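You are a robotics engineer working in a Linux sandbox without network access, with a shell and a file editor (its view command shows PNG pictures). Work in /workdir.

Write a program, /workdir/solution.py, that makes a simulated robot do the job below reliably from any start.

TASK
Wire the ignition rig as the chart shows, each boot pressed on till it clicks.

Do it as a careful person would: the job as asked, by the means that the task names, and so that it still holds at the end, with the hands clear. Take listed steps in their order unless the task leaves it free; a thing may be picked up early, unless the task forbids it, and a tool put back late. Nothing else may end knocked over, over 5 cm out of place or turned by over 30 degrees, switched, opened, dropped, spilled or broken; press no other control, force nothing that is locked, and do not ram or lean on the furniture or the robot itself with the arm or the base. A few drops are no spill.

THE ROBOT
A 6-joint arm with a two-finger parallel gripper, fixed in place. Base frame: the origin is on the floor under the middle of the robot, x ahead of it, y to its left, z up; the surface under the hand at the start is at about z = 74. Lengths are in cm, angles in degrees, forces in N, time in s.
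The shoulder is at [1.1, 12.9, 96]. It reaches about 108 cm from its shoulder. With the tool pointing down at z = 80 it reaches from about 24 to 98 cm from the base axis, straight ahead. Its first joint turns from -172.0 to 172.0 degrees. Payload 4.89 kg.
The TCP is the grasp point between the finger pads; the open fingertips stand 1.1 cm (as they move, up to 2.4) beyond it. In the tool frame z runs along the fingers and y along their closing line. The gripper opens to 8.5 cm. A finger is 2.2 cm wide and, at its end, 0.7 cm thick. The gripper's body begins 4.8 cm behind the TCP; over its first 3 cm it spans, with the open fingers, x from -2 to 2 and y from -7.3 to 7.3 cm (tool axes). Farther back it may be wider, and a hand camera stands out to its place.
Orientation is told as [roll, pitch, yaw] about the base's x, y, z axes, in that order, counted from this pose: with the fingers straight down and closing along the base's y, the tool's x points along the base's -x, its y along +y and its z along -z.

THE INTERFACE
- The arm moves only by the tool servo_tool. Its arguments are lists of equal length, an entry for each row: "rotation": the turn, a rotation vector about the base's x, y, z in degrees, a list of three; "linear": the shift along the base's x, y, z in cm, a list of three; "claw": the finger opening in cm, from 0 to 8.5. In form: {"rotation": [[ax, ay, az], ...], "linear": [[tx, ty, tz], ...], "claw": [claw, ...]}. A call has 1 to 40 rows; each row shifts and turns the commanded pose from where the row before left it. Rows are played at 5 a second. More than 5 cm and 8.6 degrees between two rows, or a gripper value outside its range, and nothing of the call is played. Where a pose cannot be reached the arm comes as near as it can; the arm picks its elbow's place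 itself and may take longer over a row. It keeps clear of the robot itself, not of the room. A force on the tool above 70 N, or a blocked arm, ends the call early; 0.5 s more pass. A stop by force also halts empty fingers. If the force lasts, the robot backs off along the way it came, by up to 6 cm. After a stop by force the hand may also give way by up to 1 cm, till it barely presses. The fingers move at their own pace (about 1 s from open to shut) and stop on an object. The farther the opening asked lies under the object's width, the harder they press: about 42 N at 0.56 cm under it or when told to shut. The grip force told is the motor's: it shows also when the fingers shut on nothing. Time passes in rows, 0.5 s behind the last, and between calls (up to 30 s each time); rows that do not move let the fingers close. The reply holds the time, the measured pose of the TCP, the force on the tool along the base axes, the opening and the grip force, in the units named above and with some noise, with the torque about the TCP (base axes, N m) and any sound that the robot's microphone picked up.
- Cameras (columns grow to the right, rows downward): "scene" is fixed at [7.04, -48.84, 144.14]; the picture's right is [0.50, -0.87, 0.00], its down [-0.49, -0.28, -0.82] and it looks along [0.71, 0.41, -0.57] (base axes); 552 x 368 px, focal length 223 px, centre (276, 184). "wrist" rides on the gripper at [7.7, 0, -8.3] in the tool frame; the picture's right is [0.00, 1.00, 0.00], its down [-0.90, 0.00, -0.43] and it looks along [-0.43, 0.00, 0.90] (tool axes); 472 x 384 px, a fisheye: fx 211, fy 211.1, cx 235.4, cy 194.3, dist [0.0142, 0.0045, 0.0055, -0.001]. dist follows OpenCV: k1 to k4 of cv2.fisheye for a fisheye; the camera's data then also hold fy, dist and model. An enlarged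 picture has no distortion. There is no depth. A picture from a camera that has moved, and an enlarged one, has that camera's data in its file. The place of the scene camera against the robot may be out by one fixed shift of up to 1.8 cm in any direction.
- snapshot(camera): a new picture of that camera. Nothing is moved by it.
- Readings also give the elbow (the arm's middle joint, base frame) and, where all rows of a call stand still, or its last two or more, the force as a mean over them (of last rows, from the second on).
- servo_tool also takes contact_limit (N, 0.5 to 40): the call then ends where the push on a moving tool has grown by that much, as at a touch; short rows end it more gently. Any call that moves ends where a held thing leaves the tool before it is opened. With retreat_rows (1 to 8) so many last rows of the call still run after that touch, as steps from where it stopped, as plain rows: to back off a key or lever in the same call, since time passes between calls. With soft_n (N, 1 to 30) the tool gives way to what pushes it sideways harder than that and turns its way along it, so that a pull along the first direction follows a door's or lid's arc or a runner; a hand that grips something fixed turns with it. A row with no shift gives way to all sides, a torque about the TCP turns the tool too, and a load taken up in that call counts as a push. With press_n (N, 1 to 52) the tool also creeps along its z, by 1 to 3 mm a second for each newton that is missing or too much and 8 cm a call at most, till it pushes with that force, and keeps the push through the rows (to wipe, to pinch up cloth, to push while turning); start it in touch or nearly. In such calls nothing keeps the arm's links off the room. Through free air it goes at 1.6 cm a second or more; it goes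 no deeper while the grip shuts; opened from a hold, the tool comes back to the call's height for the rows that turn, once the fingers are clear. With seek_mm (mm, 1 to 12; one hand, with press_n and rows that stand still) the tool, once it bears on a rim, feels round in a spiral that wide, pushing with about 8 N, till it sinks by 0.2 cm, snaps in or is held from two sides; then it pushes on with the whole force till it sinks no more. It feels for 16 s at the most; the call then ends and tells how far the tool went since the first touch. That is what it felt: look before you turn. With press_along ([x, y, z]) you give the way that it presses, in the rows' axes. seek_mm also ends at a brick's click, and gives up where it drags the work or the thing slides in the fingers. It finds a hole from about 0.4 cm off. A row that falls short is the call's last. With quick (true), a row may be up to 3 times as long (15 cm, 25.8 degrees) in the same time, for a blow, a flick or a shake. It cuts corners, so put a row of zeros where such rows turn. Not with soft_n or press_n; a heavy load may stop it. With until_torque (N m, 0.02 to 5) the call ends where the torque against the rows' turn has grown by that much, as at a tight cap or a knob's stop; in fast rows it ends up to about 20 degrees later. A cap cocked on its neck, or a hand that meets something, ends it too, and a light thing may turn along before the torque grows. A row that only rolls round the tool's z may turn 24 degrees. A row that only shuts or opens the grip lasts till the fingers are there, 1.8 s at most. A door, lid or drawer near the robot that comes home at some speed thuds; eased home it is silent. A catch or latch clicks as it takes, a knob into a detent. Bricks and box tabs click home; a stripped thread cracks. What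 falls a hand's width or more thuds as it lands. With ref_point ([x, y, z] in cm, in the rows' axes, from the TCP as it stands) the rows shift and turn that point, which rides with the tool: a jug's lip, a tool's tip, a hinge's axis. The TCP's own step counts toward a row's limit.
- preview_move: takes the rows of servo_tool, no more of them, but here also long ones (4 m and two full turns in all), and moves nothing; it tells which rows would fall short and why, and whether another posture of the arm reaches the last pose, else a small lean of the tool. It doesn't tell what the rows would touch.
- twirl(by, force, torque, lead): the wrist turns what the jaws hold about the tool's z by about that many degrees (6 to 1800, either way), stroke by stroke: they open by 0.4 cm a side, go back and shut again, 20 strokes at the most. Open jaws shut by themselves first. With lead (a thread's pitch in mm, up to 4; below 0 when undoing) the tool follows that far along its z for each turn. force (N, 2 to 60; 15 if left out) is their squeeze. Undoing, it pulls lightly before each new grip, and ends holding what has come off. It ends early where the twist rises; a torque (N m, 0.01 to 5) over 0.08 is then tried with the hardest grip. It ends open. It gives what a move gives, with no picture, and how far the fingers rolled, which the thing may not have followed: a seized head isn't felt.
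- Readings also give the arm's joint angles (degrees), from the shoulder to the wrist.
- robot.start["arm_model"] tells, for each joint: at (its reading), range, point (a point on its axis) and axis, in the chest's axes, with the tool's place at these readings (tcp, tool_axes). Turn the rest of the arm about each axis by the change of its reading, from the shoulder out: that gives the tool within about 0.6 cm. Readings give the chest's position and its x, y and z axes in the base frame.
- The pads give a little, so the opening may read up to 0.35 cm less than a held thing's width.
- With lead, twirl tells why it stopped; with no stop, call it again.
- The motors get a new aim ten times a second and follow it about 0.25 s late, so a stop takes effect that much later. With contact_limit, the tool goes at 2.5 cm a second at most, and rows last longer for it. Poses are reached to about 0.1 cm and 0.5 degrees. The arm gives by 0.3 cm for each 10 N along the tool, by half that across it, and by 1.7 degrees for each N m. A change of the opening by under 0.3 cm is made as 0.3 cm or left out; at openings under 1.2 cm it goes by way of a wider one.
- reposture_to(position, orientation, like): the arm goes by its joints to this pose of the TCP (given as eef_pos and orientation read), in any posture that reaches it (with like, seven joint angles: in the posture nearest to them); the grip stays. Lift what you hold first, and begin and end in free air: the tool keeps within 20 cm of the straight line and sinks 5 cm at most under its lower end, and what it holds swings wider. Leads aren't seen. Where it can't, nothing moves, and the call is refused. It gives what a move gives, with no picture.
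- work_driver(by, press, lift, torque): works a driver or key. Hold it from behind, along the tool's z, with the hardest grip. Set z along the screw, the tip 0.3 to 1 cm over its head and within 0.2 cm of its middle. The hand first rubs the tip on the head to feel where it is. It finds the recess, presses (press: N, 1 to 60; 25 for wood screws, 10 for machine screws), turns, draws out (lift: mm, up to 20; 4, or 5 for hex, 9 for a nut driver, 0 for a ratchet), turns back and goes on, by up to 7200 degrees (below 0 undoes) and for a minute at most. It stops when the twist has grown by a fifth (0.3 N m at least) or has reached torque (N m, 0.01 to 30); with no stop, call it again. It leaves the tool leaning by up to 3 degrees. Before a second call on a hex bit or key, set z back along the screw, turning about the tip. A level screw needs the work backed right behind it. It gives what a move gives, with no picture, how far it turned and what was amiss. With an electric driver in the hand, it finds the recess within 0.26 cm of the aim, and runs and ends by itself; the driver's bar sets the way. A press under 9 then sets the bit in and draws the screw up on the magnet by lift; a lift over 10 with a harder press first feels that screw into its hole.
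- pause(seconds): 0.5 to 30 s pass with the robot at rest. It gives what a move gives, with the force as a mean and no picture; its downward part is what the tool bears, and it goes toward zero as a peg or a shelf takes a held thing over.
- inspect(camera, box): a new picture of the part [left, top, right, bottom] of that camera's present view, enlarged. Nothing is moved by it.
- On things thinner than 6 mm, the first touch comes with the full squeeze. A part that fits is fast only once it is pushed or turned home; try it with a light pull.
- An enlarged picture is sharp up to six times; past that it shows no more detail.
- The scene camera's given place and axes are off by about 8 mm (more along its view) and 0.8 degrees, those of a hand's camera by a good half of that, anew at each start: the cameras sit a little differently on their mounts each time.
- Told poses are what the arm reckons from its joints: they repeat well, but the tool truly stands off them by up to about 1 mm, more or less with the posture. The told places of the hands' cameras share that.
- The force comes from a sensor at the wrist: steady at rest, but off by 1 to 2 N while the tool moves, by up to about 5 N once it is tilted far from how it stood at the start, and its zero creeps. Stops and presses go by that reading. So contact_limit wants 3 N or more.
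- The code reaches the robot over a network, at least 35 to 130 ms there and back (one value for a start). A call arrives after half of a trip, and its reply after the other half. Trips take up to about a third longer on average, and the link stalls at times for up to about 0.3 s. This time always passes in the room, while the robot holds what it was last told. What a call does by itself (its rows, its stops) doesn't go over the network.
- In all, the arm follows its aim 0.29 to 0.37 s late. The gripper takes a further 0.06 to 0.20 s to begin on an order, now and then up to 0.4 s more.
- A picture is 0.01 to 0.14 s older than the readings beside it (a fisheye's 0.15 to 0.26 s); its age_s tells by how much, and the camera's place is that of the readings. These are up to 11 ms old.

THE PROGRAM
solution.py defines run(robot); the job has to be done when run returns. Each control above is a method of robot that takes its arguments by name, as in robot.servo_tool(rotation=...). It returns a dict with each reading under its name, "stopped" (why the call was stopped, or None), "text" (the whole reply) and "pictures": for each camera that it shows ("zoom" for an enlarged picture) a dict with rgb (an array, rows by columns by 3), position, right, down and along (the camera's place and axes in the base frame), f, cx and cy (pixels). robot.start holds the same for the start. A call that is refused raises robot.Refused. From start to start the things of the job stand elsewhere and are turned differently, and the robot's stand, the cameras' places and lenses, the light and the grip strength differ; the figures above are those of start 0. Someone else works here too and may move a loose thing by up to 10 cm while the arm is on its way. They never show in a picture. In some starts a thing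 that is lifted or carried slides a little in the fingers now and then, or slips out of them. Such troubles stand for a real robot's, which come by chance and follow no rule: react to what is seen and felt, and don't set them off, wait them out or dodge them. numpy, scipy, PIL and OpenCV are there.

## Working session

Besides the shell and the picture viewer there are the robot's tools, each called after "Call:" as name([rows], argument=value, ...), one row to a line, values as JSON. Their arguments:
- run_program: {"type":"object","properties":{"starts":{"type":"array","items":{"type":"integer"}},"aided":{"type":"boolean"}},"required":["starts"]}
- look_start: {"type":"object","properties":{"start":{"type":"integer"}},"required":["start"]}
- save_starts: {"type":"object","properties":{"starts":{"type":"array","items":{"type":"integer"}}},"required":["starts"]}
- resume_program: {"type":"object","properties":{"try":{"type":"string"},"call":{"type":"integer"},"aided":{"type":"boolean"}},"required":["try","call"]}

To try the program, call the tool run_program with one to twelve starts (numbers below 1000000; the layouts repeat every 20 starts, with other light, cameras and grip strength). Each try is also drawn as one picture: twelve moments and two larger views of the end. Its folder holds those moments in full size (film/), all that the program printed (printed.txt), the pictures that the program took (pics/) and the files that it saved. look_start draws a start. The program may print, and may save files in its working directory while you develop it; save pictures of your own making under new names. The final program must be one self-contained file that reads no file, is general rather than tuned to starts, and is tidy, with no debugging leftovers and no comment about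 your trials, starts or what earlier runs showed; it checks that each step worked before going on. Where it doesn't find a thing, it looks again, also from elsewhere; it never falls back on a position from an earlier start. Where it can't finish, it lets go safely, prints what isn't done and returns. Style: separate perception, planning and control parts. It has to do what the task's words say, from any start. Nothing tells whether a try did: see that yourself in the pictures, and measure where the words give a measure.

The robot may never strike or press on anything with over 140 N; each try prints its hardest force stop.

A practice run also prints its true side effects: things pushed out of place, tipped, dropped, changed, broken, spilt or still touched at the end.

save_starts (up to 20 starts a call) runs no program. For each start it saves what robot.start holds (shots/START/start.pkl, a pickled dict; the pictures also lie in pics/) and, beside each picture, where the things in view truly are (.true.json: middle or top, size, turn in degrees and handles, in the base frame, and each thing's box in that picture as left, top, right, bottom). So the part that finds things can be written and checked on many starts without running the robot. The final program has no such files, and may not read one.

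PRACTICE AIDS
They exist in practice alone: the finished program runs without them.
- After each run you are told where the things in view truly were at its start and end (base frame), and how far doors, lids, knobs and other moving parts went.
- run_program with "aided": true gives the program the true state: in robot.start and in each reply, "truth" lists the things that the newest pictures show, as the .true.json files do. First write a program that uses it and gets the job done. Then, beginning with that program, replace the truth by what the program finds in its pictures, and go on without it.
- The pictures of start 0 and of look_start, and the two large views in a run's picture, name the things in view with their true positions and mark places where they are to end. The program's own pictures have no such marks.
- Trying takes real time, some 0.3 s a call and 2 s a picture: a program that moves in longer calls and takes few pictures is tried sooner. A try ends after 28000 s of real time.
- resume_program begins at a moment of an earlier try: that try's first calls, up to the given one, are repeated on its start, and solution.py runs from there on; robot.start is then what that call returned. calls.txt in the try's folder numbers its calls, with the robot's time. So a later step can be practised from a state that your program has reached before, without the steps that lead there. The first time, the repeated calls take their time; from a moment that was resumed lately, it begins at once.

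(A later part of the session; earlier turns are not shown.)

```bash
cd /workdir; cat > lib0.py <<'EOF'
import numpy as np, cv2, pickle
from scipy.spatial.transform import Rotation as Rot
R0=np.diag([-1.,1,-1])
def Rof(o): return Rot.from_euler('xyz',o,degrees=True).as_matrix()@R0
def ori(R): return Rot.from_matrix(R@R0.T).as_euler('xyz',degrees=True)
class A:
    def __init__(s,robot):
        s.r=robot; s.last=robot.start; s.p=np.array(robot.start['eef_pos']); s.R=Rof(robot.start['orientation']); s.claw=min(8.5,robot.start['opening']); s.n=0
    def go(s,p=None,R=None,claw=None,v=4.0,w=8.0,**kw):
        p=s.p if p is None else np.array(p,float); R=s.R if R is None else R
        if claw is not None: s.claw=claw
        rv=Rot.from_matrix(R@s.R.T).as_rotvec(degrees=True); d=p-s.p
        n=max(1,int(np.ceil(max(np.linalg.norm(d)/v,np.linalg.norm(rv)/w))))
        k=0
        while k<n:
            m=min(40,n-k)
            s.last=s.r.servo_tool(rotation=[list(rv/n)]*m,linear=[list(d/n)]*m,claw=[s.claw]*m,**kw); k+=m
            if s.last['stopped']: break
        s.p=p; s.R=R
        print('go',np.round(p,2),np.round(ori(R),1),'->',s.last['eef_pos'],s.last['orientation'],s.last['force'],s.last['opening'],s.last['stopped'],s.last['joint angles'])
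        return s.last
    def snap(s,name,cam='wrist',box=None):
        r=s.r.snapshot(camera=cam) if box is None else s.r.inspect(camera=cam,box=box)
        pic=list(r['pictures'].values())[0]
        pickle.dump((pic,{k:v for k,v in r.items() if k!='pictures'}),open(name+'.pkl','wb'))
        cv2.imwrite(name+'.png',pic['rgb'][:,:,::-1])
        return pic
EOF
cat lib0.py > solution.py; cat >> solution.py <<'EOF'
def run(robot):
    a=A(robot)
    print(robot.start.get('truth'))
    a.snap('s_chart','scene',[250,120,350,210])
    a.snap('s_rig','scene',[210,175,320,255])
    a.go([62,-8,105],Rof([0,0,0]))
    print(a.last['text']); print(a.last.keys())
    a.snap('w0')
    p=a.snap('w0z',box=[140,100,330,280])
    print({k:(v.shape if k=='rgb' else v) for k,v in p.items()})
    a.go([66,-8,95],Rof([0,0,0]))
    a.snap('w1')
    p=a.snap('w1z',box=[120,80,350,280])
    p=a.snap('w1zz',box=[190,130,280,210])
    print({k:(v.shape if k=='rgb' else v) for k,v in p.items()})
    a.go([70,-8,105],Rof([0,-25,0]))
    a.snap('w2')
    p=a.snap('w2z',box=[120,80,350,280])
    a.go([47,7,88],Rof([0,0,0]))
    a.snap('w3')
    p=a.snap('w3z',box=[160,100,320,260])
    a.go([42,-5,86],Rof([0,-20,90]))
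    a.snap('w4')
    p=a.snap('w4z',box=[160,100,320,260])
EOF
```

```text
(no output)
```

Call:
run_program(starts=[0], aided=true)

```text
start 0: the program ran to its end; ended at 14 s after 18 calls; force stops 0; side effects: none; picture: runs/003_start0/film.png
truly, at the start (base frame, cm): blue coil lead middle [50.3, 14.7, 74.4]; short tower boot middle [45.5, 6.9, 74.9], turned -97.0 degrees; short tower boot middle [49.7, 5.6, 74.9], turned -126.0 degrees; red plug lead middle [68.1, 24.2, 74.4]; short tower boot middle [69.0, 15.0, 74.9], turned -66.0 degrees; long plug boot middle [73.0, 16.8, 74.8], turned -72.0 degrees; red plug lead middle [80.5, 24.9, 74.4]; short tower boot middle [79.3, 15.6, 74.9], turned -78.0 degrees; long plug boot middle [83.6, 16.6, 74.8], turned -84.0 degrees; red plug lead middle [64.8, -45.2, 74.4]; short tower boot middle [66.2, -36.1, 74.9], turned -107.0 degrees; long plug boot middle [70.1, -38.2, 74.8], turned -61.0 degrees; red plug lead middle [88.7, -32.7, 74.4]; long plug boot middle [90.6, -24.1, 74.8], turned -36.0 degrees
truly, at the end (base frame, cm): blue coil lead middle [50.3, 14.7, 74.4]; short tower boot middle [45.5, 6.9, 74.9], turned -97.0 degrees; short tower boot middle [49.7, 5.6, 74.9], turned -126.0 degrees; red plug lead middle [68.1, 24.2, 74.4]; short tower boot middle [69.0, 15.0, 74.9], turned -66.0 degrees; long plug boot middle [73.0, 16.8, 74.8], turned -72.0 degrees; red plug lead middle [80.5, 24.9, 74.4]; short tower boot middle [79.3, 15.6, 74.9], turned -78.0 degrees; long plug boot middle [83.6, 16.6, 74.8], turned -84.0 degrees; red plug lead middle [64.8, -45.2, 74.4]; short tower boot middle [66.2, -36.1, 74.9], turned -107.0 degrees; long plug boot middle [70.1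, -38.2, 74.8], turned -61.0 degrees; red plug lead middle [88.7, -32.7, 74.4]; long plug boot middle [90.6, -24.1, 74.8], turned -36.0 degrees
p_z': 75.0}, {'name': 'short tower boot', 'centre': [66.2, -36.1, 74.9], 'size': [1.8, 1.8, 3.2], 'yaw': -107.0, 'tilt': 90, 'foot_top_z': [74.0, 75.8]}, {'name': 'long plug boot', 'centre': [70.1, -38.2, 74.8], 'size': [1.6, 1.6, 4.2], 'yaw': -61.0, 'tilt': 90, 'foot_top_z': [74.0, 75.6]}, {'name': 'red plug lead', 'centre': [88.7, -32.7, 74.4], 'corners': [[86.2, -25.3, 74.9], [86.7, -38.0, 74.3], [90.3, -38.1, 74.3], [90.7, -26.1, 74.8]], 'top_z': 75.0}, {'name': 'long plug boot', 'centre': [90.6, -24.1, 74.8], 'size': [1.6, 1.6, 4.2], 'yaw': -36.0, 'tilt': 90, 'foot_top_z': [74.0, 75.6]}]
go [ 62.  -8. 105.] [0. 0. 0.] -> [62.0, -7.85, 105.03] [0.0, 0.0, 0.0] [-0.8, 0.1, -0.3] 8.51 None [-21.7, 9.1, 0.0, 93.8, 102.9, 90.0, -21.6]
clock: 3.9
eef_pos: [62.0, -7.85, 105.03]
orientation: [0.0, 0.0, 0.0]
force: [-0.8, 0.1, -0.3]
torque: [-0.02, -0.11, 0.01]
opening: 8.51
finger_force: 0.1
joint angles: [-21.7, 9.1, 0.0, 93.8, 102.9, 90.0, -21.6]
elbow: [12.51, -1.8, 137.99]
joints allow a turn about the tool's z of: [190.0, -150.0]
chest position: [0.01, 0.0, 95.98]
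chest axes: [[1.0, 0.0, 0.0], [0.0, 1.0, 0.0], [0.0, 0.0, 1.0]]
dict_keys(['stopped', 'text', 'clock', 'eef_pos', 'orientation', 'force', 'torque', 'opening', 'finger_force', 'joint angles', 'elbow', "joints allow a turn about the tool's z of", 'chest position', 'chest axes', 'truth', 'pictures'])
{'position': array([ 54.34,  -7.75, 113.27]), 'right': array([ 5.0e-04,  1.0e+00, -2.1e-03]), 'down': array([9.022e-01, 5.000e-04, 4.312e-01]), 'along': array([ 0.4312, -0.002 , -0.9022]), 'f': 455.9, 'cx': 236.9, 'cy': 247.9, 'age_s': 0.155, 'rgb': (472, 472, 3)}
go [66. -8. 95.] [0. 0. 0.] -> [65.95, -7.92, 95.04] [0.0, 0.1, 0.0] [0.0, -0.3, 0.4] 8.51 None [-20.3, 18.8, 0.0, 96.9, 115.6, 90.0, -20.3]
{'position': array([ 58.34,  -7.78, 103.27]), 'right': array([ 2.0e-04,  1.0e+00, -1.7e-03]), 'down': array([9.024e-01, 5.000e-04, 4.309e-01]), 'along': array([ 0.4309, -0.0016, -0.9024]), 'f': 1057.9, 'cx': 238.1, 'cy': 364.4, 'age_s': 0.17, 'rgb': (472, 472, 3)}
go [ 70.  -8. 105.] [  0. -25.   0.] -> [70.0, -7.93, 104.94] [0.1, -25.1, -0.1] [-0.6, 0.2, -0.6] 8.51 None [-22.7, 9.8, 0.0, 102.7, 135.8, 80.6, -20.7]
go [47.  7. 88.] [0. 0. 0.] -> [46.93, 7.06, 87.94] [-0.2, -0.2, -0.2] [0.1, -0.3, 0.1] 8.51 None [-8.9, 0.4, 0.0, 132.0, 132.5, 90.2, -8.7]
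go [42. -5. 86.] [  0. -20.  90.] -> [41.89, -4.92, 85.93] [0.0, -20.3, 90.1] [0.3, -0.3, -0.2] 8.51 None [-40.8, -2.5, 0.0, 136.9, 120.9, 74.8, -132.8]
```

```bash
cd /workdir; ls -R runs/003_start0 | head -60; cat > mont.py <<'EOF'
import sys, cv2, numpy as np
def mont(files,out,cols=3,size=None):
    ims=[cv2.imread(f) if isinstance(f,str) else f for f in files]
    H=max(i.shape[0] for i in ims); W=max(i.shape[1] for i in ims)
    if size: W=H=size
    o=[]
    for i,f in zip(ims,files):
        if size:
            k=min(W/i.shape[1],H/i.shape[0]); i=cv2.resize(i,None,fx=k,fy=k,interpolation=cv2.INTER_CUBIC if k>1 else cv2.INTER_AREA)[:H,:W]
        c=np.zeros((H,W,3),np.uint8); c[:i.shape[0],:i.shape[1]]=i
        if isinstance(f,str): cv2.putText(c,f.split('/')[-1][:-4],(3,14),0,0.5,(0,255,255),1)
        o.append(c)
    while len(o)%cols: o.append(o[0]*0)
    cv2.imwrite(out,np.vstack([np.hstack(o[i:i+cols]) for i in range(0,len(o),cols)]))
if __name__=='__main__':
    mont(sys.argv[4:],sys.argv[1],int(sys.argv[2]),int(sys.argv[3]) or None)
EOF
D=runs/003_start0; python3 mont.py v/a.png 3 600 $(ls $D/{s_chart,s_rig,w0,w0z,w1z,w1zz,w2z,w3z,w4z}.png)
```

```text
runs/003_start0:
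calls.txt
film
film.png
pics
printed.txt
s_chart.pkl
s_chart.png
s_rig.pkl
s_rig.png
solution.py
w0.pkl
w0.png
w0z.pkl
w0z.png
w1.pkl
w1.png
w1z.pkl
w1z.png
w1zz.pkl
w1zz.png
w2.pkl
w2.png
w2z.pkl
w2z.png
w3.pkl
w3.png
w3z.pkl
w3z.png
w4.pkl
w4.png
w4z.pkl
w4z.png

runs/003_start0/film:
00_0s.png
01_0s.png
02_5s.png
03_5s.png
04_5s.png
05_5s.png
06_10s.png
07_10s.png
08_10s.png
09_10s.png
10_14s.png
11_14s.png

runs/003_start0/pics:
000_scene.json
000_scene.png
000_wrist.json
000_wrist.png
001_zoom.json
001_zoom.png
002_zoom.json
002_zoom.png
004_wrist.json
004_wrist.png
005_zoom.json
```

View /workdir/v/a.png

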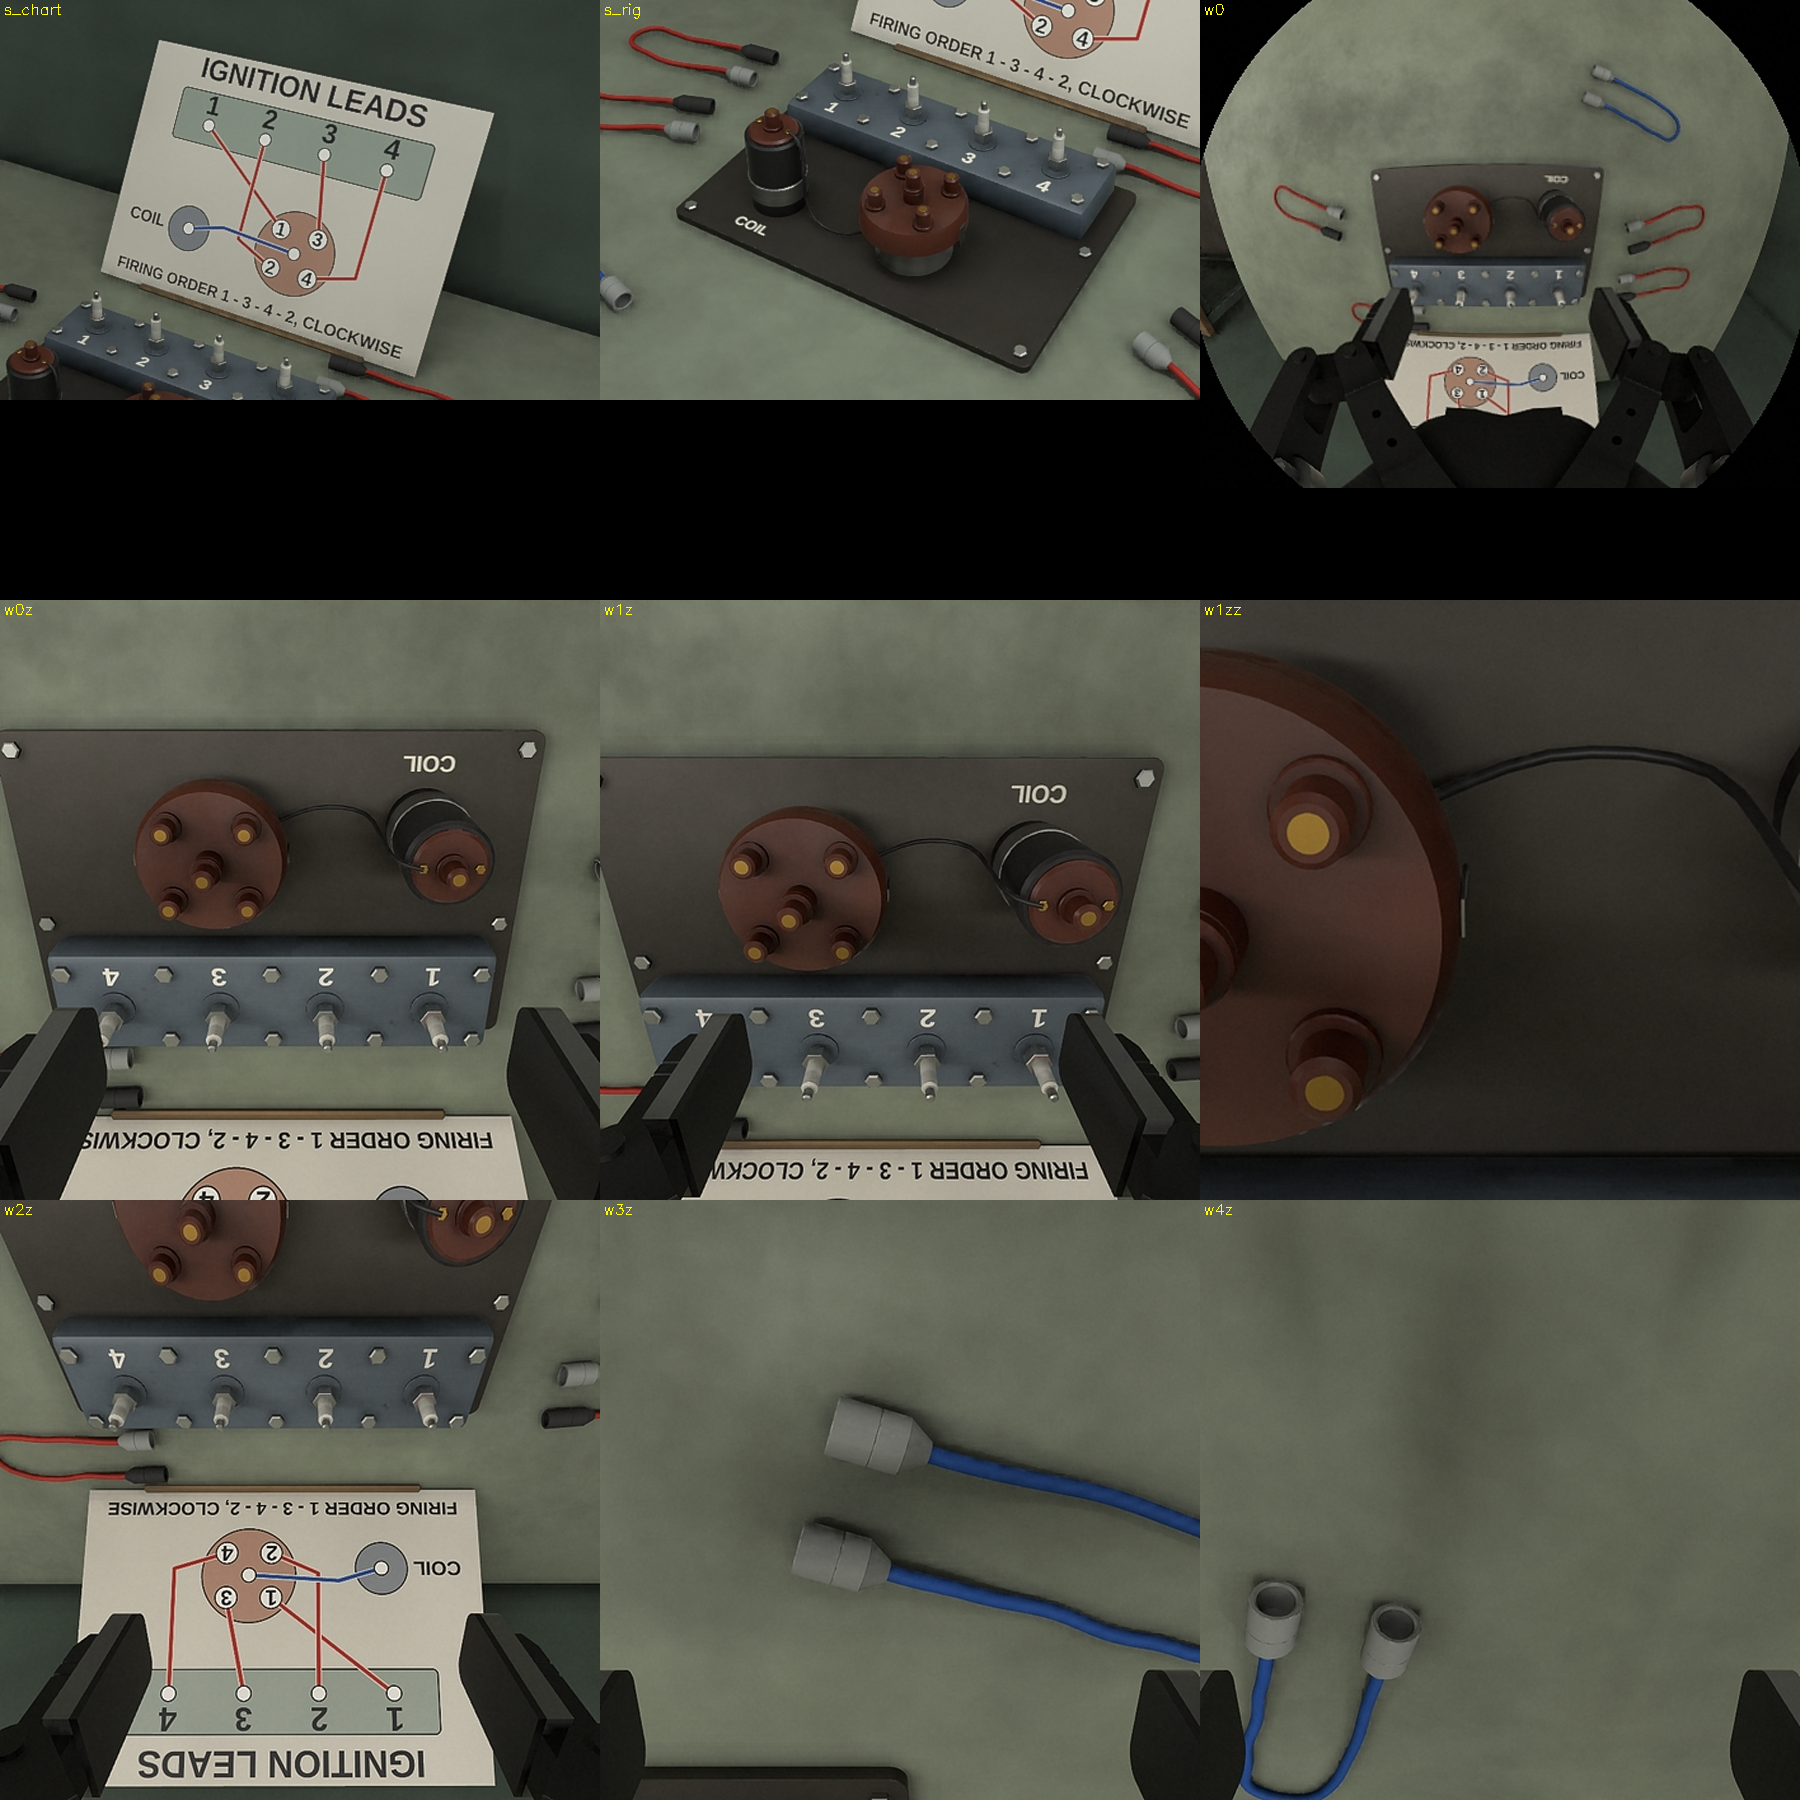

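```bash
cd /workdir; cat >> lib0.py <<'EOF'
CAM_T=np.array([7.7,0,-8.3])
def toolR(az,tilt):
    """tool z leans by tilt from straight down toward azimuth az; tilt>0: camera on the low side"""
    return Rot.from_euler('z',az,degrees=True).as_matrix()@Rof([0,-tilt,0])
def project(pic,P):
    P=np.atleast_2d(P)-pic['position']
    x,y,z=P@pic['right'],P@pic['down'],P@pic['along']
    if pic.get('model')=='fisheye':
        r=np.hypot(x,y); t=np.arctan2(r,z); k=pic['dist']
        d=t*(1+k[0]*t**2+k[1]*t**4+k[2]*t**6+k[3]*t**8)/np.maximum(r,1e-9)
        return np.c_[pic['cx']+pic['f']*x*d,pic['cy']+pic['fy']*y*d]
    return np.c_[pic['cx']+pic['f']*x/z,pic['cy']+pic['f']*y/z]
def boxat(pic,P,half):
    c=project(pic,P)[0]
    return [int(max(0,c[0]-half)),int(max(0,c[1]-half)),int(min(472,c[0]+half)),int(min(384,c[1]+half))]
def lookpose(P,az,tilt,dist,ang=12):
    R=toolR(az,tilt); a=np.radians(ang)
    d=R@np.array([-np.sin(a),0,np.cos(a)])
    return np.array(P)-dist*d-R@CAM_T,R
EOF
cat lib0.py > solution.py; cat >> solution.py <<'EOF'
def run(robot):
    a=A(robot)
    C=np.array([72,-7,81.])
    a.go([62,-8,108],Rof([0,0,0]))
    for i,(az,tilt,dist) in enumerate([(0,0,30),(0,30,30),(0,55,32),(60,35,30),(90,60,32),(90,0,30),(-60,35,30),(-90,60,32),(-90,0,30),(0,-20,32)]):
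        p,R=lookpose(C,az,tilt,dist)
        a.go(a.p+[0,0,max(0,102-a.p[2])])
        a.go([p[0],p[1],max(p[2],102)],R)
        a.go(p,R); a.go(); a.go()
        w=a.snap(f'f{i}')
        a.snap(f'z{i}',box=boxat(w,C,100))
        a.snap(f'd{i}',box=boxat(w,[69,-12,82],40))
        if i in (2,4,7): a.snap(f'p{i}',box=boxat(w,[80,-6,81],40))
    a.snap('sc','scene')
EOF
```

```text
(no output)
```

Call:
run_program(starts=[0])

```text
start 0: the program ran to its end; ended at 67 s after 85 calls; force stops 0; side effects: none; picture: runs/004_start0/film.png
truly, at the start (base frame, cm): blue coil lead middle [50.3, 14.7, 74.4]; short tower boot middle [45.5, 6.9, 74.9], turned -97.0 degrees; short tower boot middle [49.7, 5.6, 74.9], turned -126.0 degrees; red plug lead middle [68.1, 24.2, 74.4]; short tower boot middle [69.0, 15.0, 74.9], turned -66.0 degrees; long plug boot middle [73.0, 16.8, 74.8], turned -72.0 degrees; red plug lead middle [80.5, 24.9, 74.4]; short tower boot middle [79.3, 15.6, 74.9], turned -78.0 degrees; long plug boot middle [83.6, 16.6, 74.8], turned -84.0 degrees; red plug lead middle [64.8, -45.2, 74.4]; short tower boot middle [66.2, -36.1, 74.9], turned -107.0 degrees; long plug boot middle [70.1, -38.2, 74.8], turned -61.0 degrees; red plug lead middle [88.7, -32.7, 74.4]; long plug boot middle [90.6, -24.1, 74.8], turned -36.0 degrees
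truly, at the end (base frame, cm): blue coil lead middle [50.3, 14.7, 74.4]; short tower boot middle [45.5, 6.9, 74.9], turned -97.0 degrees; short tower boot middle [49.7, 5.6, 74.9], turned -126.0 degrees; red plug lead middle [68.1, 24.2, 74.4]; short tower boot middle [69.0, 15.0, 74.9], turned -66.0 degrees; long plug boot middle [73.0, 16.8, 74.8], turned -72.0 degrees; red plug lead middle [80.5, 24.9, 74.4]; short tower boot middle [79.3, 15.6, 74.9], turned -78.0 degrees; long plug boot middle [83.6, 16.6, 74.8], turned -84.0 degrees; red plug lead middle [64.8, -45.2, 74.4]; short tower boot middle [66.2, -36.1, 74.9], turned -107.0 degrees; long plug boot middle [70.1, -38.2, 74.8], turned -61.0 degrees; red plug lead middle [88.7, -32.7, 74.4]; short tower boot middle [86.1, -23.8, 74.9], turned -83.0 degrees; long plug boot middle [90.6, -24.1, 74.8], turned -36.0 degrees
.56  2.42 99.08] [  0. -35. -60.] -> [66.47, 2.45, 99.18] [0.2, -35.0, -60.2] [-0.6, 1.0, 0.7] 8.51 None [1.1, 15.4, 0.0, 107.2, 141.4, 120.1, 56.2]
go [ 66.56   2.42 102.  ] [  0. -35. -60.] -> [66.47, 2.45, 102.09] [0.2, -34.9, -60.1] [-1.3, 0.8, -0.4] 8.51 None [1.1, 13.4, 0.0, 105.0, 137.1, 120.0, 56.1]
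go [ 72.   12.4 102. ] [ -0. -60. -90.] -> [71.95, 12.47, 102.05] [0.0, -59.9, -89.9] [-0.8, 1.3, 0.0] 8.51 None [16.4, 37.8, 0.0, 68.6, 80.5, 146.1, 120.3]
go [72.   12.4  93.41] [ -0. -60. -90.] -> [71.93, 12.43, 93.5] [0.0, -59.9, -90.0] [-0.5, 1.2, 1.0] 8.51 None [16.4, 42.2, 0.0, 74.2, 90.6, 146.1, 120.4]
go [72.   12.4  93.41] [ -0. -60. -90.] -> [71.94, 12.44, 93.45] [0.0, -59.8, -89.9] [-0.6, 1.4, 0.3] 8.51 None [16.4, 42.2, 0.0, 74.3, 90.7, 146.1, 120.2]
go [72.   12.4  93.41] [ -0. -60. -90.] -> [71.94, 12.44, 93.46] [0.0, -59.8, -89.9] [-0.6, 1.4, 0.6] 8.51 None [16.4, 42.3, 0.0, 74.3, 90.7, 146.1, 120.2]
go [ 72.   12.4 102. ] [ -0. -60. -90.] -> [71.94, 12.47, 102.06] [0.0, -59.7, -89.9] [-0.5, 0.8, 0.1] 8.51 None [16.4, 37.7, 0.0, 68.6, 80.6, 146.0, 120.1]
go [ 72.    -8.46 102.04] [  0.   0. -90.] -> [71.87, -8.46, 102.14] [0.2, 0.2, -90.2] [0.1, -0.1, 0.0] 8.51 None [-19.0, 23.2, 0.0, 79.6, 103.0, 89.8, 71.1]
go [ 72.    -8.46 102.04] [  0.   0. -90.] -> [71.87, -8.43, 102.14] [0.2, 0.0, -90.2] [0.1, 0.2, 0.0] 8.51 None [-18.9, 23.2, 0.0, 79.6, 103.0, 89.9, 71.2]
go [ 72.    -8.46 102.04] [  0.   0. -90.] -> [71.87, -8.43, 102.13] [0.2, 0.0, -90.2] [0.2, 0.1, 0.1] 8.51 None [-18.9, 23.2, 0.0, 79.6, 103.0, 89.9, 71.2]
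go [ 72.    -8.46 102.04] [  0.   0. -90.] -> [71.87, -8.43, 102.14] [0.2, 0.0, -90.2] [0.3, 0.2, 0.2] 8.51 None [-18.9, 23.2, 0.0, 79.6, 103.0, 89.9, 71.2]
go [ 72.    -8.46 102.04] [  0.   0. -90.] -> [71.87, -8.43, 102.14] [0.2, 0.0, -90.2] [0.1, 0.2, 0.3] 8.51 None [-18.9, 23.2, 0.0, 79.6, 103.0, 89.9, 71.2]
go [ 80.85  -7.   102.26] [ 0. 20.  0.] -> [80.74, -6.94, 102.39] [-0.2, 20.1, -0.2] [0.4, -0.8, 0.2] 8.51 None [-14.0, 53.9, 0.0, 25.1, 59.5, 94.9, -12.9]
go [ 80.85  -7.   102.26] [ 0. 20.  0.] -> [80.76, -6.95, 102.36] [-0.2, 20.1, -0.2] [0.3, -0.9, 0.3] 8.51 None [-14.0, 54.0, 0.0, 25.1, 59.5, 94.9, -13.0]
go [ 80.85  -7.   102.26] [ 0. 20.  0.] -> [80.76, -6.95, 102.37] [-0.2, 20.1, -0.2] [0.2, -0.6, 0.3] 8.51 None [-14.0, 54.0, 0.0, 25.1, 59.5, 94.9, -12.9]
go [ 80.85  -7.   102.26] [ 0. 20.  0.] -> [80.76, -6.95, 102.36] [-0.2, 20.1, -0.2] [0.3, -0.6, 0.4] 8.51 None [-14.0, 54.0, 0.0, 25.1, 59.5, 94.9, -12.9]
```

```bash
cd /workdir; D=runs/004_start0; python3 mont.py v/a.png 3 560 $(ls $D/{z2,z4,z7,d2,d4,d7,p2,p4,d1}.png)
```

```text
(no output)
```

View /workdir/v/a.png

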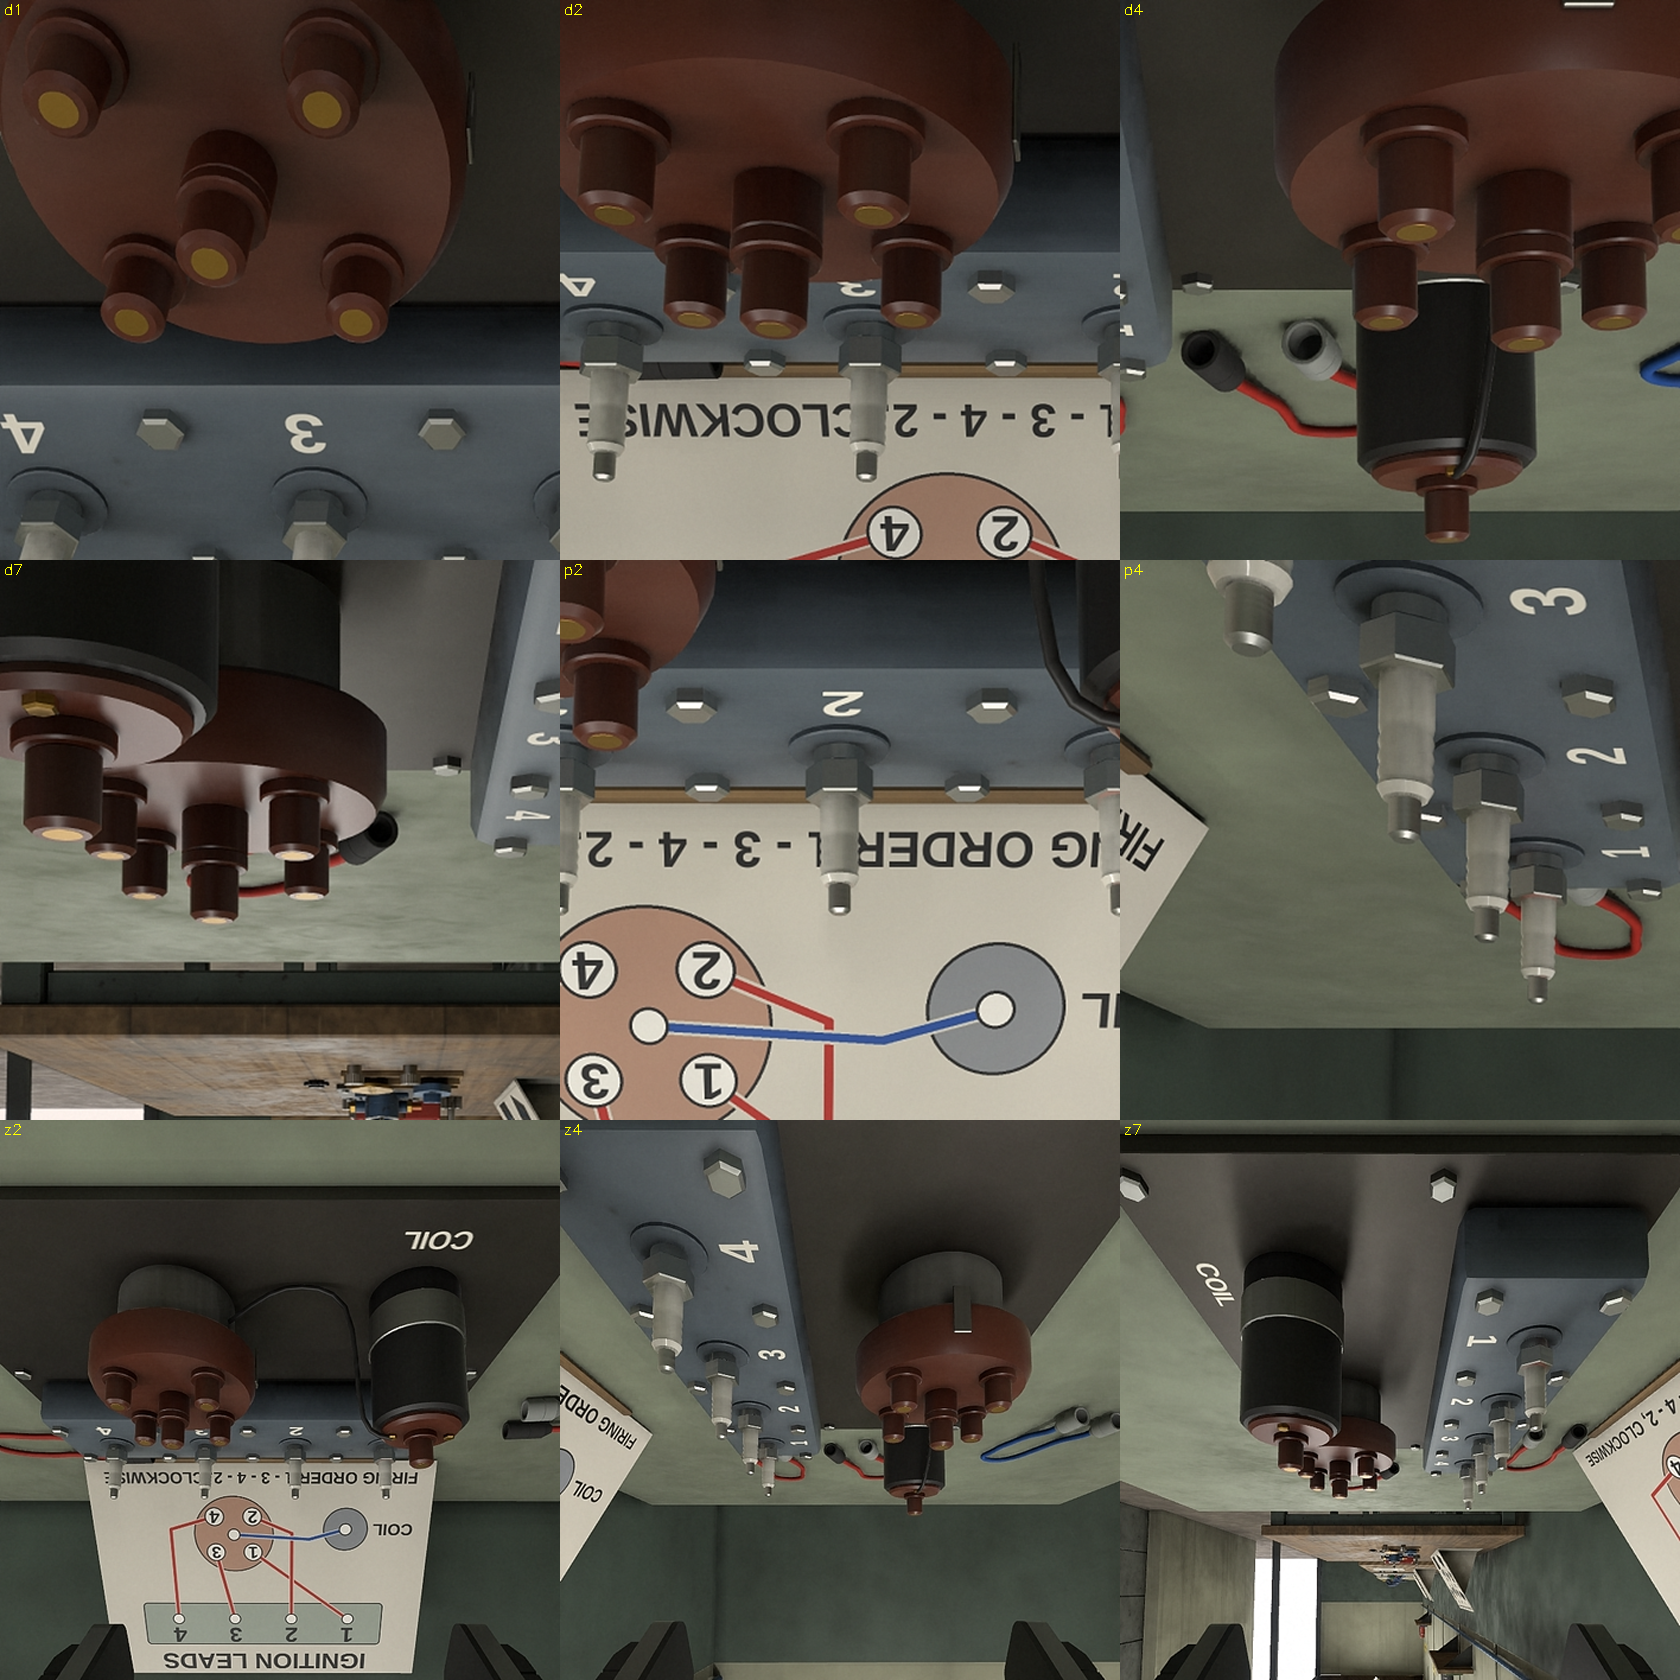

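```bash
cd /workdir; cat > ba0.py <<'EOF'
from lib0 import *
from scipy.optimize import least_squares
D='runs/004_start0/'
def discs(rgb):
    f=rgb.astype(np.float32)
    hsv=cv2.cvtColor(rgb,cv2.COLOR_RGB2HSV)
    m=((hsv[...,0]>14)&(hsv[...,0]<32)&(hsv[...,1]>120)&(hsv[...,2]>60)).astype(np.uint8)
    n,l,st,c=cv2.connectedComponentsWithStats(m)
    return [(c[i],st[i,4]) for i in range(1,n) if st[i,4]>15 and st[i,4]>0.55*st[i,2]*st[i,3]]
def ray(pic,uv):
    d=pic['along']+(uv[0]-pic['cx'])/pic['f']*pic['right']+(uv[1]-pic['cy'])/pic['f']*pic['down']; return d/np.linalg.norm(d)
V={}
for n in ['z0','z1','z3','z5','z6','z8','z9','d0','d1','d3','d5','d6','d8','d9']:
    V[n]=pickle.load(open(D+n+'.pkl','rb'))
if __name__=='__main__':
  for n in ['z0','z5','z8']:
    pic,r=V[n]
    print(n)
    for c,a in discs(pic['rgb']):
        d=ray(pic,c); P=pic['position']+d*(82-pic['position'][2])/d[2]
        print('  ',np.round(c,1),a,np.round(P,2))
  for n,(pic,r) in V.items():
    R=Rof(r['orientation']); print(n,np.round(R.T@(pic['position']-r['eef_pos']),2),np.round(R.T@pic['along'],4),np.round(R.T@pic['right'],4),r['eef_pos'],r['orientation'],pic['f'],pic['cx'],pic['cy'])
EOF
python3 ba0.py
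```

```text
z0
   [105.7 158.9] 107 [ 64.3  -15.73  82.  ]
   [177.2 159. ] 114 [ 64.31 -11.03  82.  ]
   [362.7 187.1] 121 [65.98  1.38 82.  ]
   [380.3 187. ] 58 [65.97  2.56 82.  ]
   [141.1 198.6] 108 [ 66.69 -13.68  82.  ]
   [115.7 234.1] 95 [ 69.   -15.74  82.  ]
   [181.9 234.1] 93 [ 69.   -11.03  82.  ]
z5
   [354.5 135.6] 120 [ 64.35 -15.95  82.  ]
   [281.4 136.3] 116 [ 69.05 -15.93  82.  ]
   [318.4 176.2] 122 [ 66.46 -13.62  82.  ]
   [278.  214.1] 93 [ 69.05 -11.26  82.  ]
   [345.3 214.1] 94 [ 64.36 -11.25  82.  ]
   [313.6 379.3] 64 [65.42  1.74 82.  ]
   [308.3 387.8] 31 [65.8   2.57 82.  ]
z8
   [141.9 128.8] 58 [65.96  2.33 82.  ]
   [139.1 156.4] 134 [65.6   0.77 82.  ]
   [142.3 325.4] 61 [ 64.52 -11.    82.  ]
   [201.8 325.5] 62 [ 69.23 -11.03  82.  ]
   [171.9 358.5] 45 [ 66.64 -13.9   82.  ]
   [148.  378.1] 27 [ 64.48 -15.72  82.  ]Traceback (most recent call last):
  File "/workdir/ba0.py", line 23, in <module>
    R=Rof(r['orientation']); print(n,np.round(R.T@(pic['position']-r['eef_pos']),2),np.round(R.T@pic['along'],4),np.round(R.T@pic['right'],4),r['eef_pos'],r['orientation'],pic['f'],pic['cx'],pic['cy'])
          ~^^^^^^^^^^^^^^^
KeyError: 'orientation'
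```

```bash
cd /workdir; cat > ba1.py <<'EOF'
from ba0 import *
print(V['z0'][1])
P0=np.array([[64.35,-15.8,82],[64.35,-11.1,82],[69.05,-15.8,82],[69.05,-11.1,82],[66.7,-13.45,82.8],[65.8,0.8,84.3]])
def corr(pic,e):
    Rc=np.c_[pic['right'],pic['down'],pic['along']]
    R2=Rc@Rot.from_rotvec(e[3:]).as_matrix()
    q=dict(pic); q['position']=pic['position']+Rc@e[:3]; q['right'],q['down'],q['along']=R2.T
    return q
e=np.zeros(6); P=P0.copy()
for it,tol in enumerate([0.7,0.4,0.2]):
    obs=[]
    for n,(pic,r) in V.items():
        ds=discs(pic['rgb']); 
        if not ds: continue
        uv=project(corr(pic,e),P)
        for j in range(6):
            d=[np.linalg.norm(c-uv[j]) for c,a in ds]; k=int(np.argmin(d))
            if d[k]<tol/30*pic['f'] and 15<min(uv[j]) and max(uv[j])<455: obs.append((n,j,ds[k][0]))
    def res(x):
        e=x[:6];P=x[6:].reshape(-1,3)
        return np.concatenate([(project(corr(V[n][0],e),P[j])[0]-c)/V[n][0]['f']*30 for n,j,c in obs])
    s=least_squares(res,np.r_[e,P.ravel()],loss='soft_l1',f_scale=0.02)
    e=s.x[:6];P=s.x[6:].reshape(-1,3)
    print(len(obs),np.round(e[:3],3),np.round(np.degrees(e[3:]),3),np.sqrt(np.mean(s.fun**2)),np.median(abs(s.fun)));print(np.round(P,3))
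r=s.fun.reshape(-1,2)
for n in V: print(n,np.round([r[i] for i,o in enumerate(obs) if o[0]==n],2).tolist())
np.save('e0.npy',e)
EOF
python3 ba1.py
```

```text
{'stopped': None, 'text': '1.80 times; it has an f, cx and cy of its own', '1.80 times; it has an f, cx and cy of its own': ''}
72 [-0.09   0.266  0.051] [ 0.18  -0.062  0.284] 0.012755004037712231 0.007765027270676806
[[ 64.461 -15.702  82.338]
 [ 64.491 -11.046  82.336]
 [ 69.118 -15.724  82.338]
 [ 69.143 -11.076  82.331]
 [ 66.803 -13.384  83.528]
 [ 66.182   0.479  84.896]]
74 [-0.092  0.265  0.059] [ 0.183 -0.051  0.25 ] 0.01311772977467292 0.007960843719231676
[[ 64.468 -15.704  82.339]
 [ 64.495 -11.049  82.336]
 [ 69.124 -15.723  82.339]
 [ 69.146 -11.077  82.331]
 [ 66.808 -13.386  83.528]
 [ 66.178   0.471  84.905]]
74 [-0.092  0.265  0.059] [ 0.183 -0.051  0.25 ] 0.013117729626485894 0.007960835286412192
[[ 64.468 -15.704  82.339]
 [ 64.495 -11.049  82.336]
 [ 69.124 -15.723  82.339]
 [ 69.146 -11.077  82.331]
 [ 66.808 -13.386  83.528]
 [ 66.178   0.471  84.905]]
z0 [[-0.01, 0.03], [0.0, 0.02], [0.01, 0.03], [-0.01, 0.03], [0.01, 0.03], [-0.02, 0.01]]
z1 [[0.0, -0.0], [0.01, -0.01], [0.01, -0.01], [0.03, -0.01], [0.02, -0.01], [-0.0, -0.04]]
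z3 [[0.0, 0.01], [0.01, 0.02], [0.0, 0.02], [0.01, 0.01], [0.0, 0.01], [0.01, 0.0]]
z5 [[0.0, 0.02], [0.0, 0.01], [0.0, -0.01], [0.0, 0.01], [-0.01, 0.01], [0.03, 0.02]]
z6 [[0.01, -0.0], [-0.01, 0.01], [0.0, -0.0], [0.01, 0.01], [0.01, 0.0], [0.02, 0.01]]
z8 [[0.03, 0.02], [0.0, 0.02], [-0.0, -0.0], [0.01, 0.03], [0.01, -0.0]]
z9 [[0.02, 0.01], [0.01, 0.01], [0.0, -0.0], [0.01, -0.02], [-0.0, -0.01]]
d0 [[-0.02, 0.0], [-0.02, 0.01], [-0.01, 0.0], [-0.03, 0.0], [-0.02, 0.0]]
d1 [[-0.01, -0.03], [-0.01, -0.03], [-0.01, -0.02], [-0.01, -0.03], [-0.01, -0.03]]
d3 [[-0.01, -0.0], [-0.01, -0.0], [-0.01, 0.0], [-0.0, -0.0]]
d5 [[-0.0, -0.01], [-0.0, -0.01], [-0.01, -0.0], [-0.01, -0.01], [-0.0, -0.01]]
d6 [[-0.0, 0.01], [0.0, 0.0], [0.0, 0.0], [0.0, -0.01], [0.0, 0.0]]
d8 [[-0.01, -0.0], [-0.01, -0.01], [-0.01, -0.01], [-0.01, -0.01], [-0.0, -0.01]]
d9 [[0.01, -0.01], [-0.0, -0.01], [-0.0, -0.02], [-0.01, -0.02], [-0.0, -0.02]]
```

```bash
cd /workdir; cat > ortho.py <<'EOF'
from ba0 import *
def corr(pic,e):
    Rc=np.c_[pic['right'],pic['down'],pic['along']]
    R2=Rc@Rot.from_rotvec(e[3:]).as_matrix()
    q=dict(pic); q['position']=pic['position']+Rc@e[:3]; q['right'],q['down'],q['along']=R2.T
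    return q
def ortho(pic,O,U,Vv,ur,vr,k,grid=1,gain=1.5):
    us=np.arange(ur[0],ur[1],1/k); vs=np.arange(vr[1],vr[0],-1/k)
    uu,vv=np.meshgrid(us,vs); P=np.array(O)+uu[...,None]*np.array(U)+vv[...,None]*np.array(Vv)
    uv=project(pic,P.reshape(-1,3)).reshape(*uu.shape,2).astype(np.float32)
    im=cv2.remap(pic['rgb'],uv[...,0],uv[...,1],cv2.INTER_CUBIC)[:,:,::-1].copy()
    im=np.clip(im*gain,0,255).astype(np.uint8)
    ov=im.copy()
    for u in np.arange(np.ceil(ur[0]),ur[1],grid):
        x=int(round((u-ur[0])*k)); cv2.line(ov,(x,0),(x,im.shape[0]),(0,255,255),1); cv2.putText(im,f'{u:g}',(x+2,12),0,0.4,(0,255,255))
    for v in np.arange(np.ceil(vr[0]),vr[1],grid):
        y=int(round((vr[1]-v)*k)); cv2.line(ov,(0,y),(im.shape[1],y),(0,255,255),1); cv2.putText(im,f'{v:g}',(2,y-2),0,0.4,(0,255,255))
    return cv2.addWeighted(im,0.75,ov,0.25,0)
if __name__=='__main__':
    e=np.load('e0.npy')
    L=lambda n: corr(pickle.load(open(D+n+'.pkl','rb'))[0],e)
    def tri(obs):
        A=np.zeros((3,3));b=np.zeros(3)
        for n,uv in obs:
            p=L(n); d=ray(p,uv); M=np.eye(3)-np.outer(d,d); A+=M; b+=M@p['position']
        return np.round(np.linalg.solve(A,b),2)
    k=472/560
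    print('plug3 tip',tri([('d2',((865-560)*k,475*k)),('p4',((1403-1120)*k,(831-560)*k))]))
    print('plug2 tip',tri([('p2',((839-560)*k,(910-560)*k)),('p4',((1486-1120)*k,(936-560)*k))]))
    print('plug4 tip',tri([('d2',((604-560)*k,475*k)),('p4',((1247-1120)*k,(641-560)*k))]))
    print('plug1 tip',tri([('z2',(386*k,(1495-1120)*k)),('p4',((1537-1120)*k,(999-560)*k))]))
    print('bolt plate front left',tri([('z7',((1133-1120)*k,(1190-1120)*k)),('z0',(0,0))][:1]+[('z2',(0,0))][:0]+[('z7',((1133-1120)*k+1,(1190-1120)*k))]))
    from mont import mont
    a=ortho(L('p2'),[78.8,0,0],[0,-1,0],[0,0,1],(1,9),(75,85),60)
    b=ortho(L('d2'),[66.8,0,0],[0,-1,0],[0,0,1],(9,17),(77,87),60,gain=2.5)
    c=ortho(L('z2'),[66.2,0,0],[0,-1,0],[0,0,1],(-5,19),(73,87),40,gain=2.5)
    d=ortho(L('z0'),[0,0,74.8],[0,-1,0],[1,0,0],(-8,28),(56,86),26,grid=2,gain=2)
    cv2.imwrite('v/a.png',np.hstack([a,b])); cv2.imwrite('v/b.png',np.vstack([c[:,:930],d[:,:930]]))
EOF
python3 ortho.py
```

```text
plug3 tip [ 78.66 -13.74  82.95]
plug2 tip [78.68 -6.21 82.99]
plug4 tip [ 78.64 -21.21  82.98]
plug1 tip [78.69  1.37 82.88]
bolt plate front left [71.88 23.5  91.18]
```

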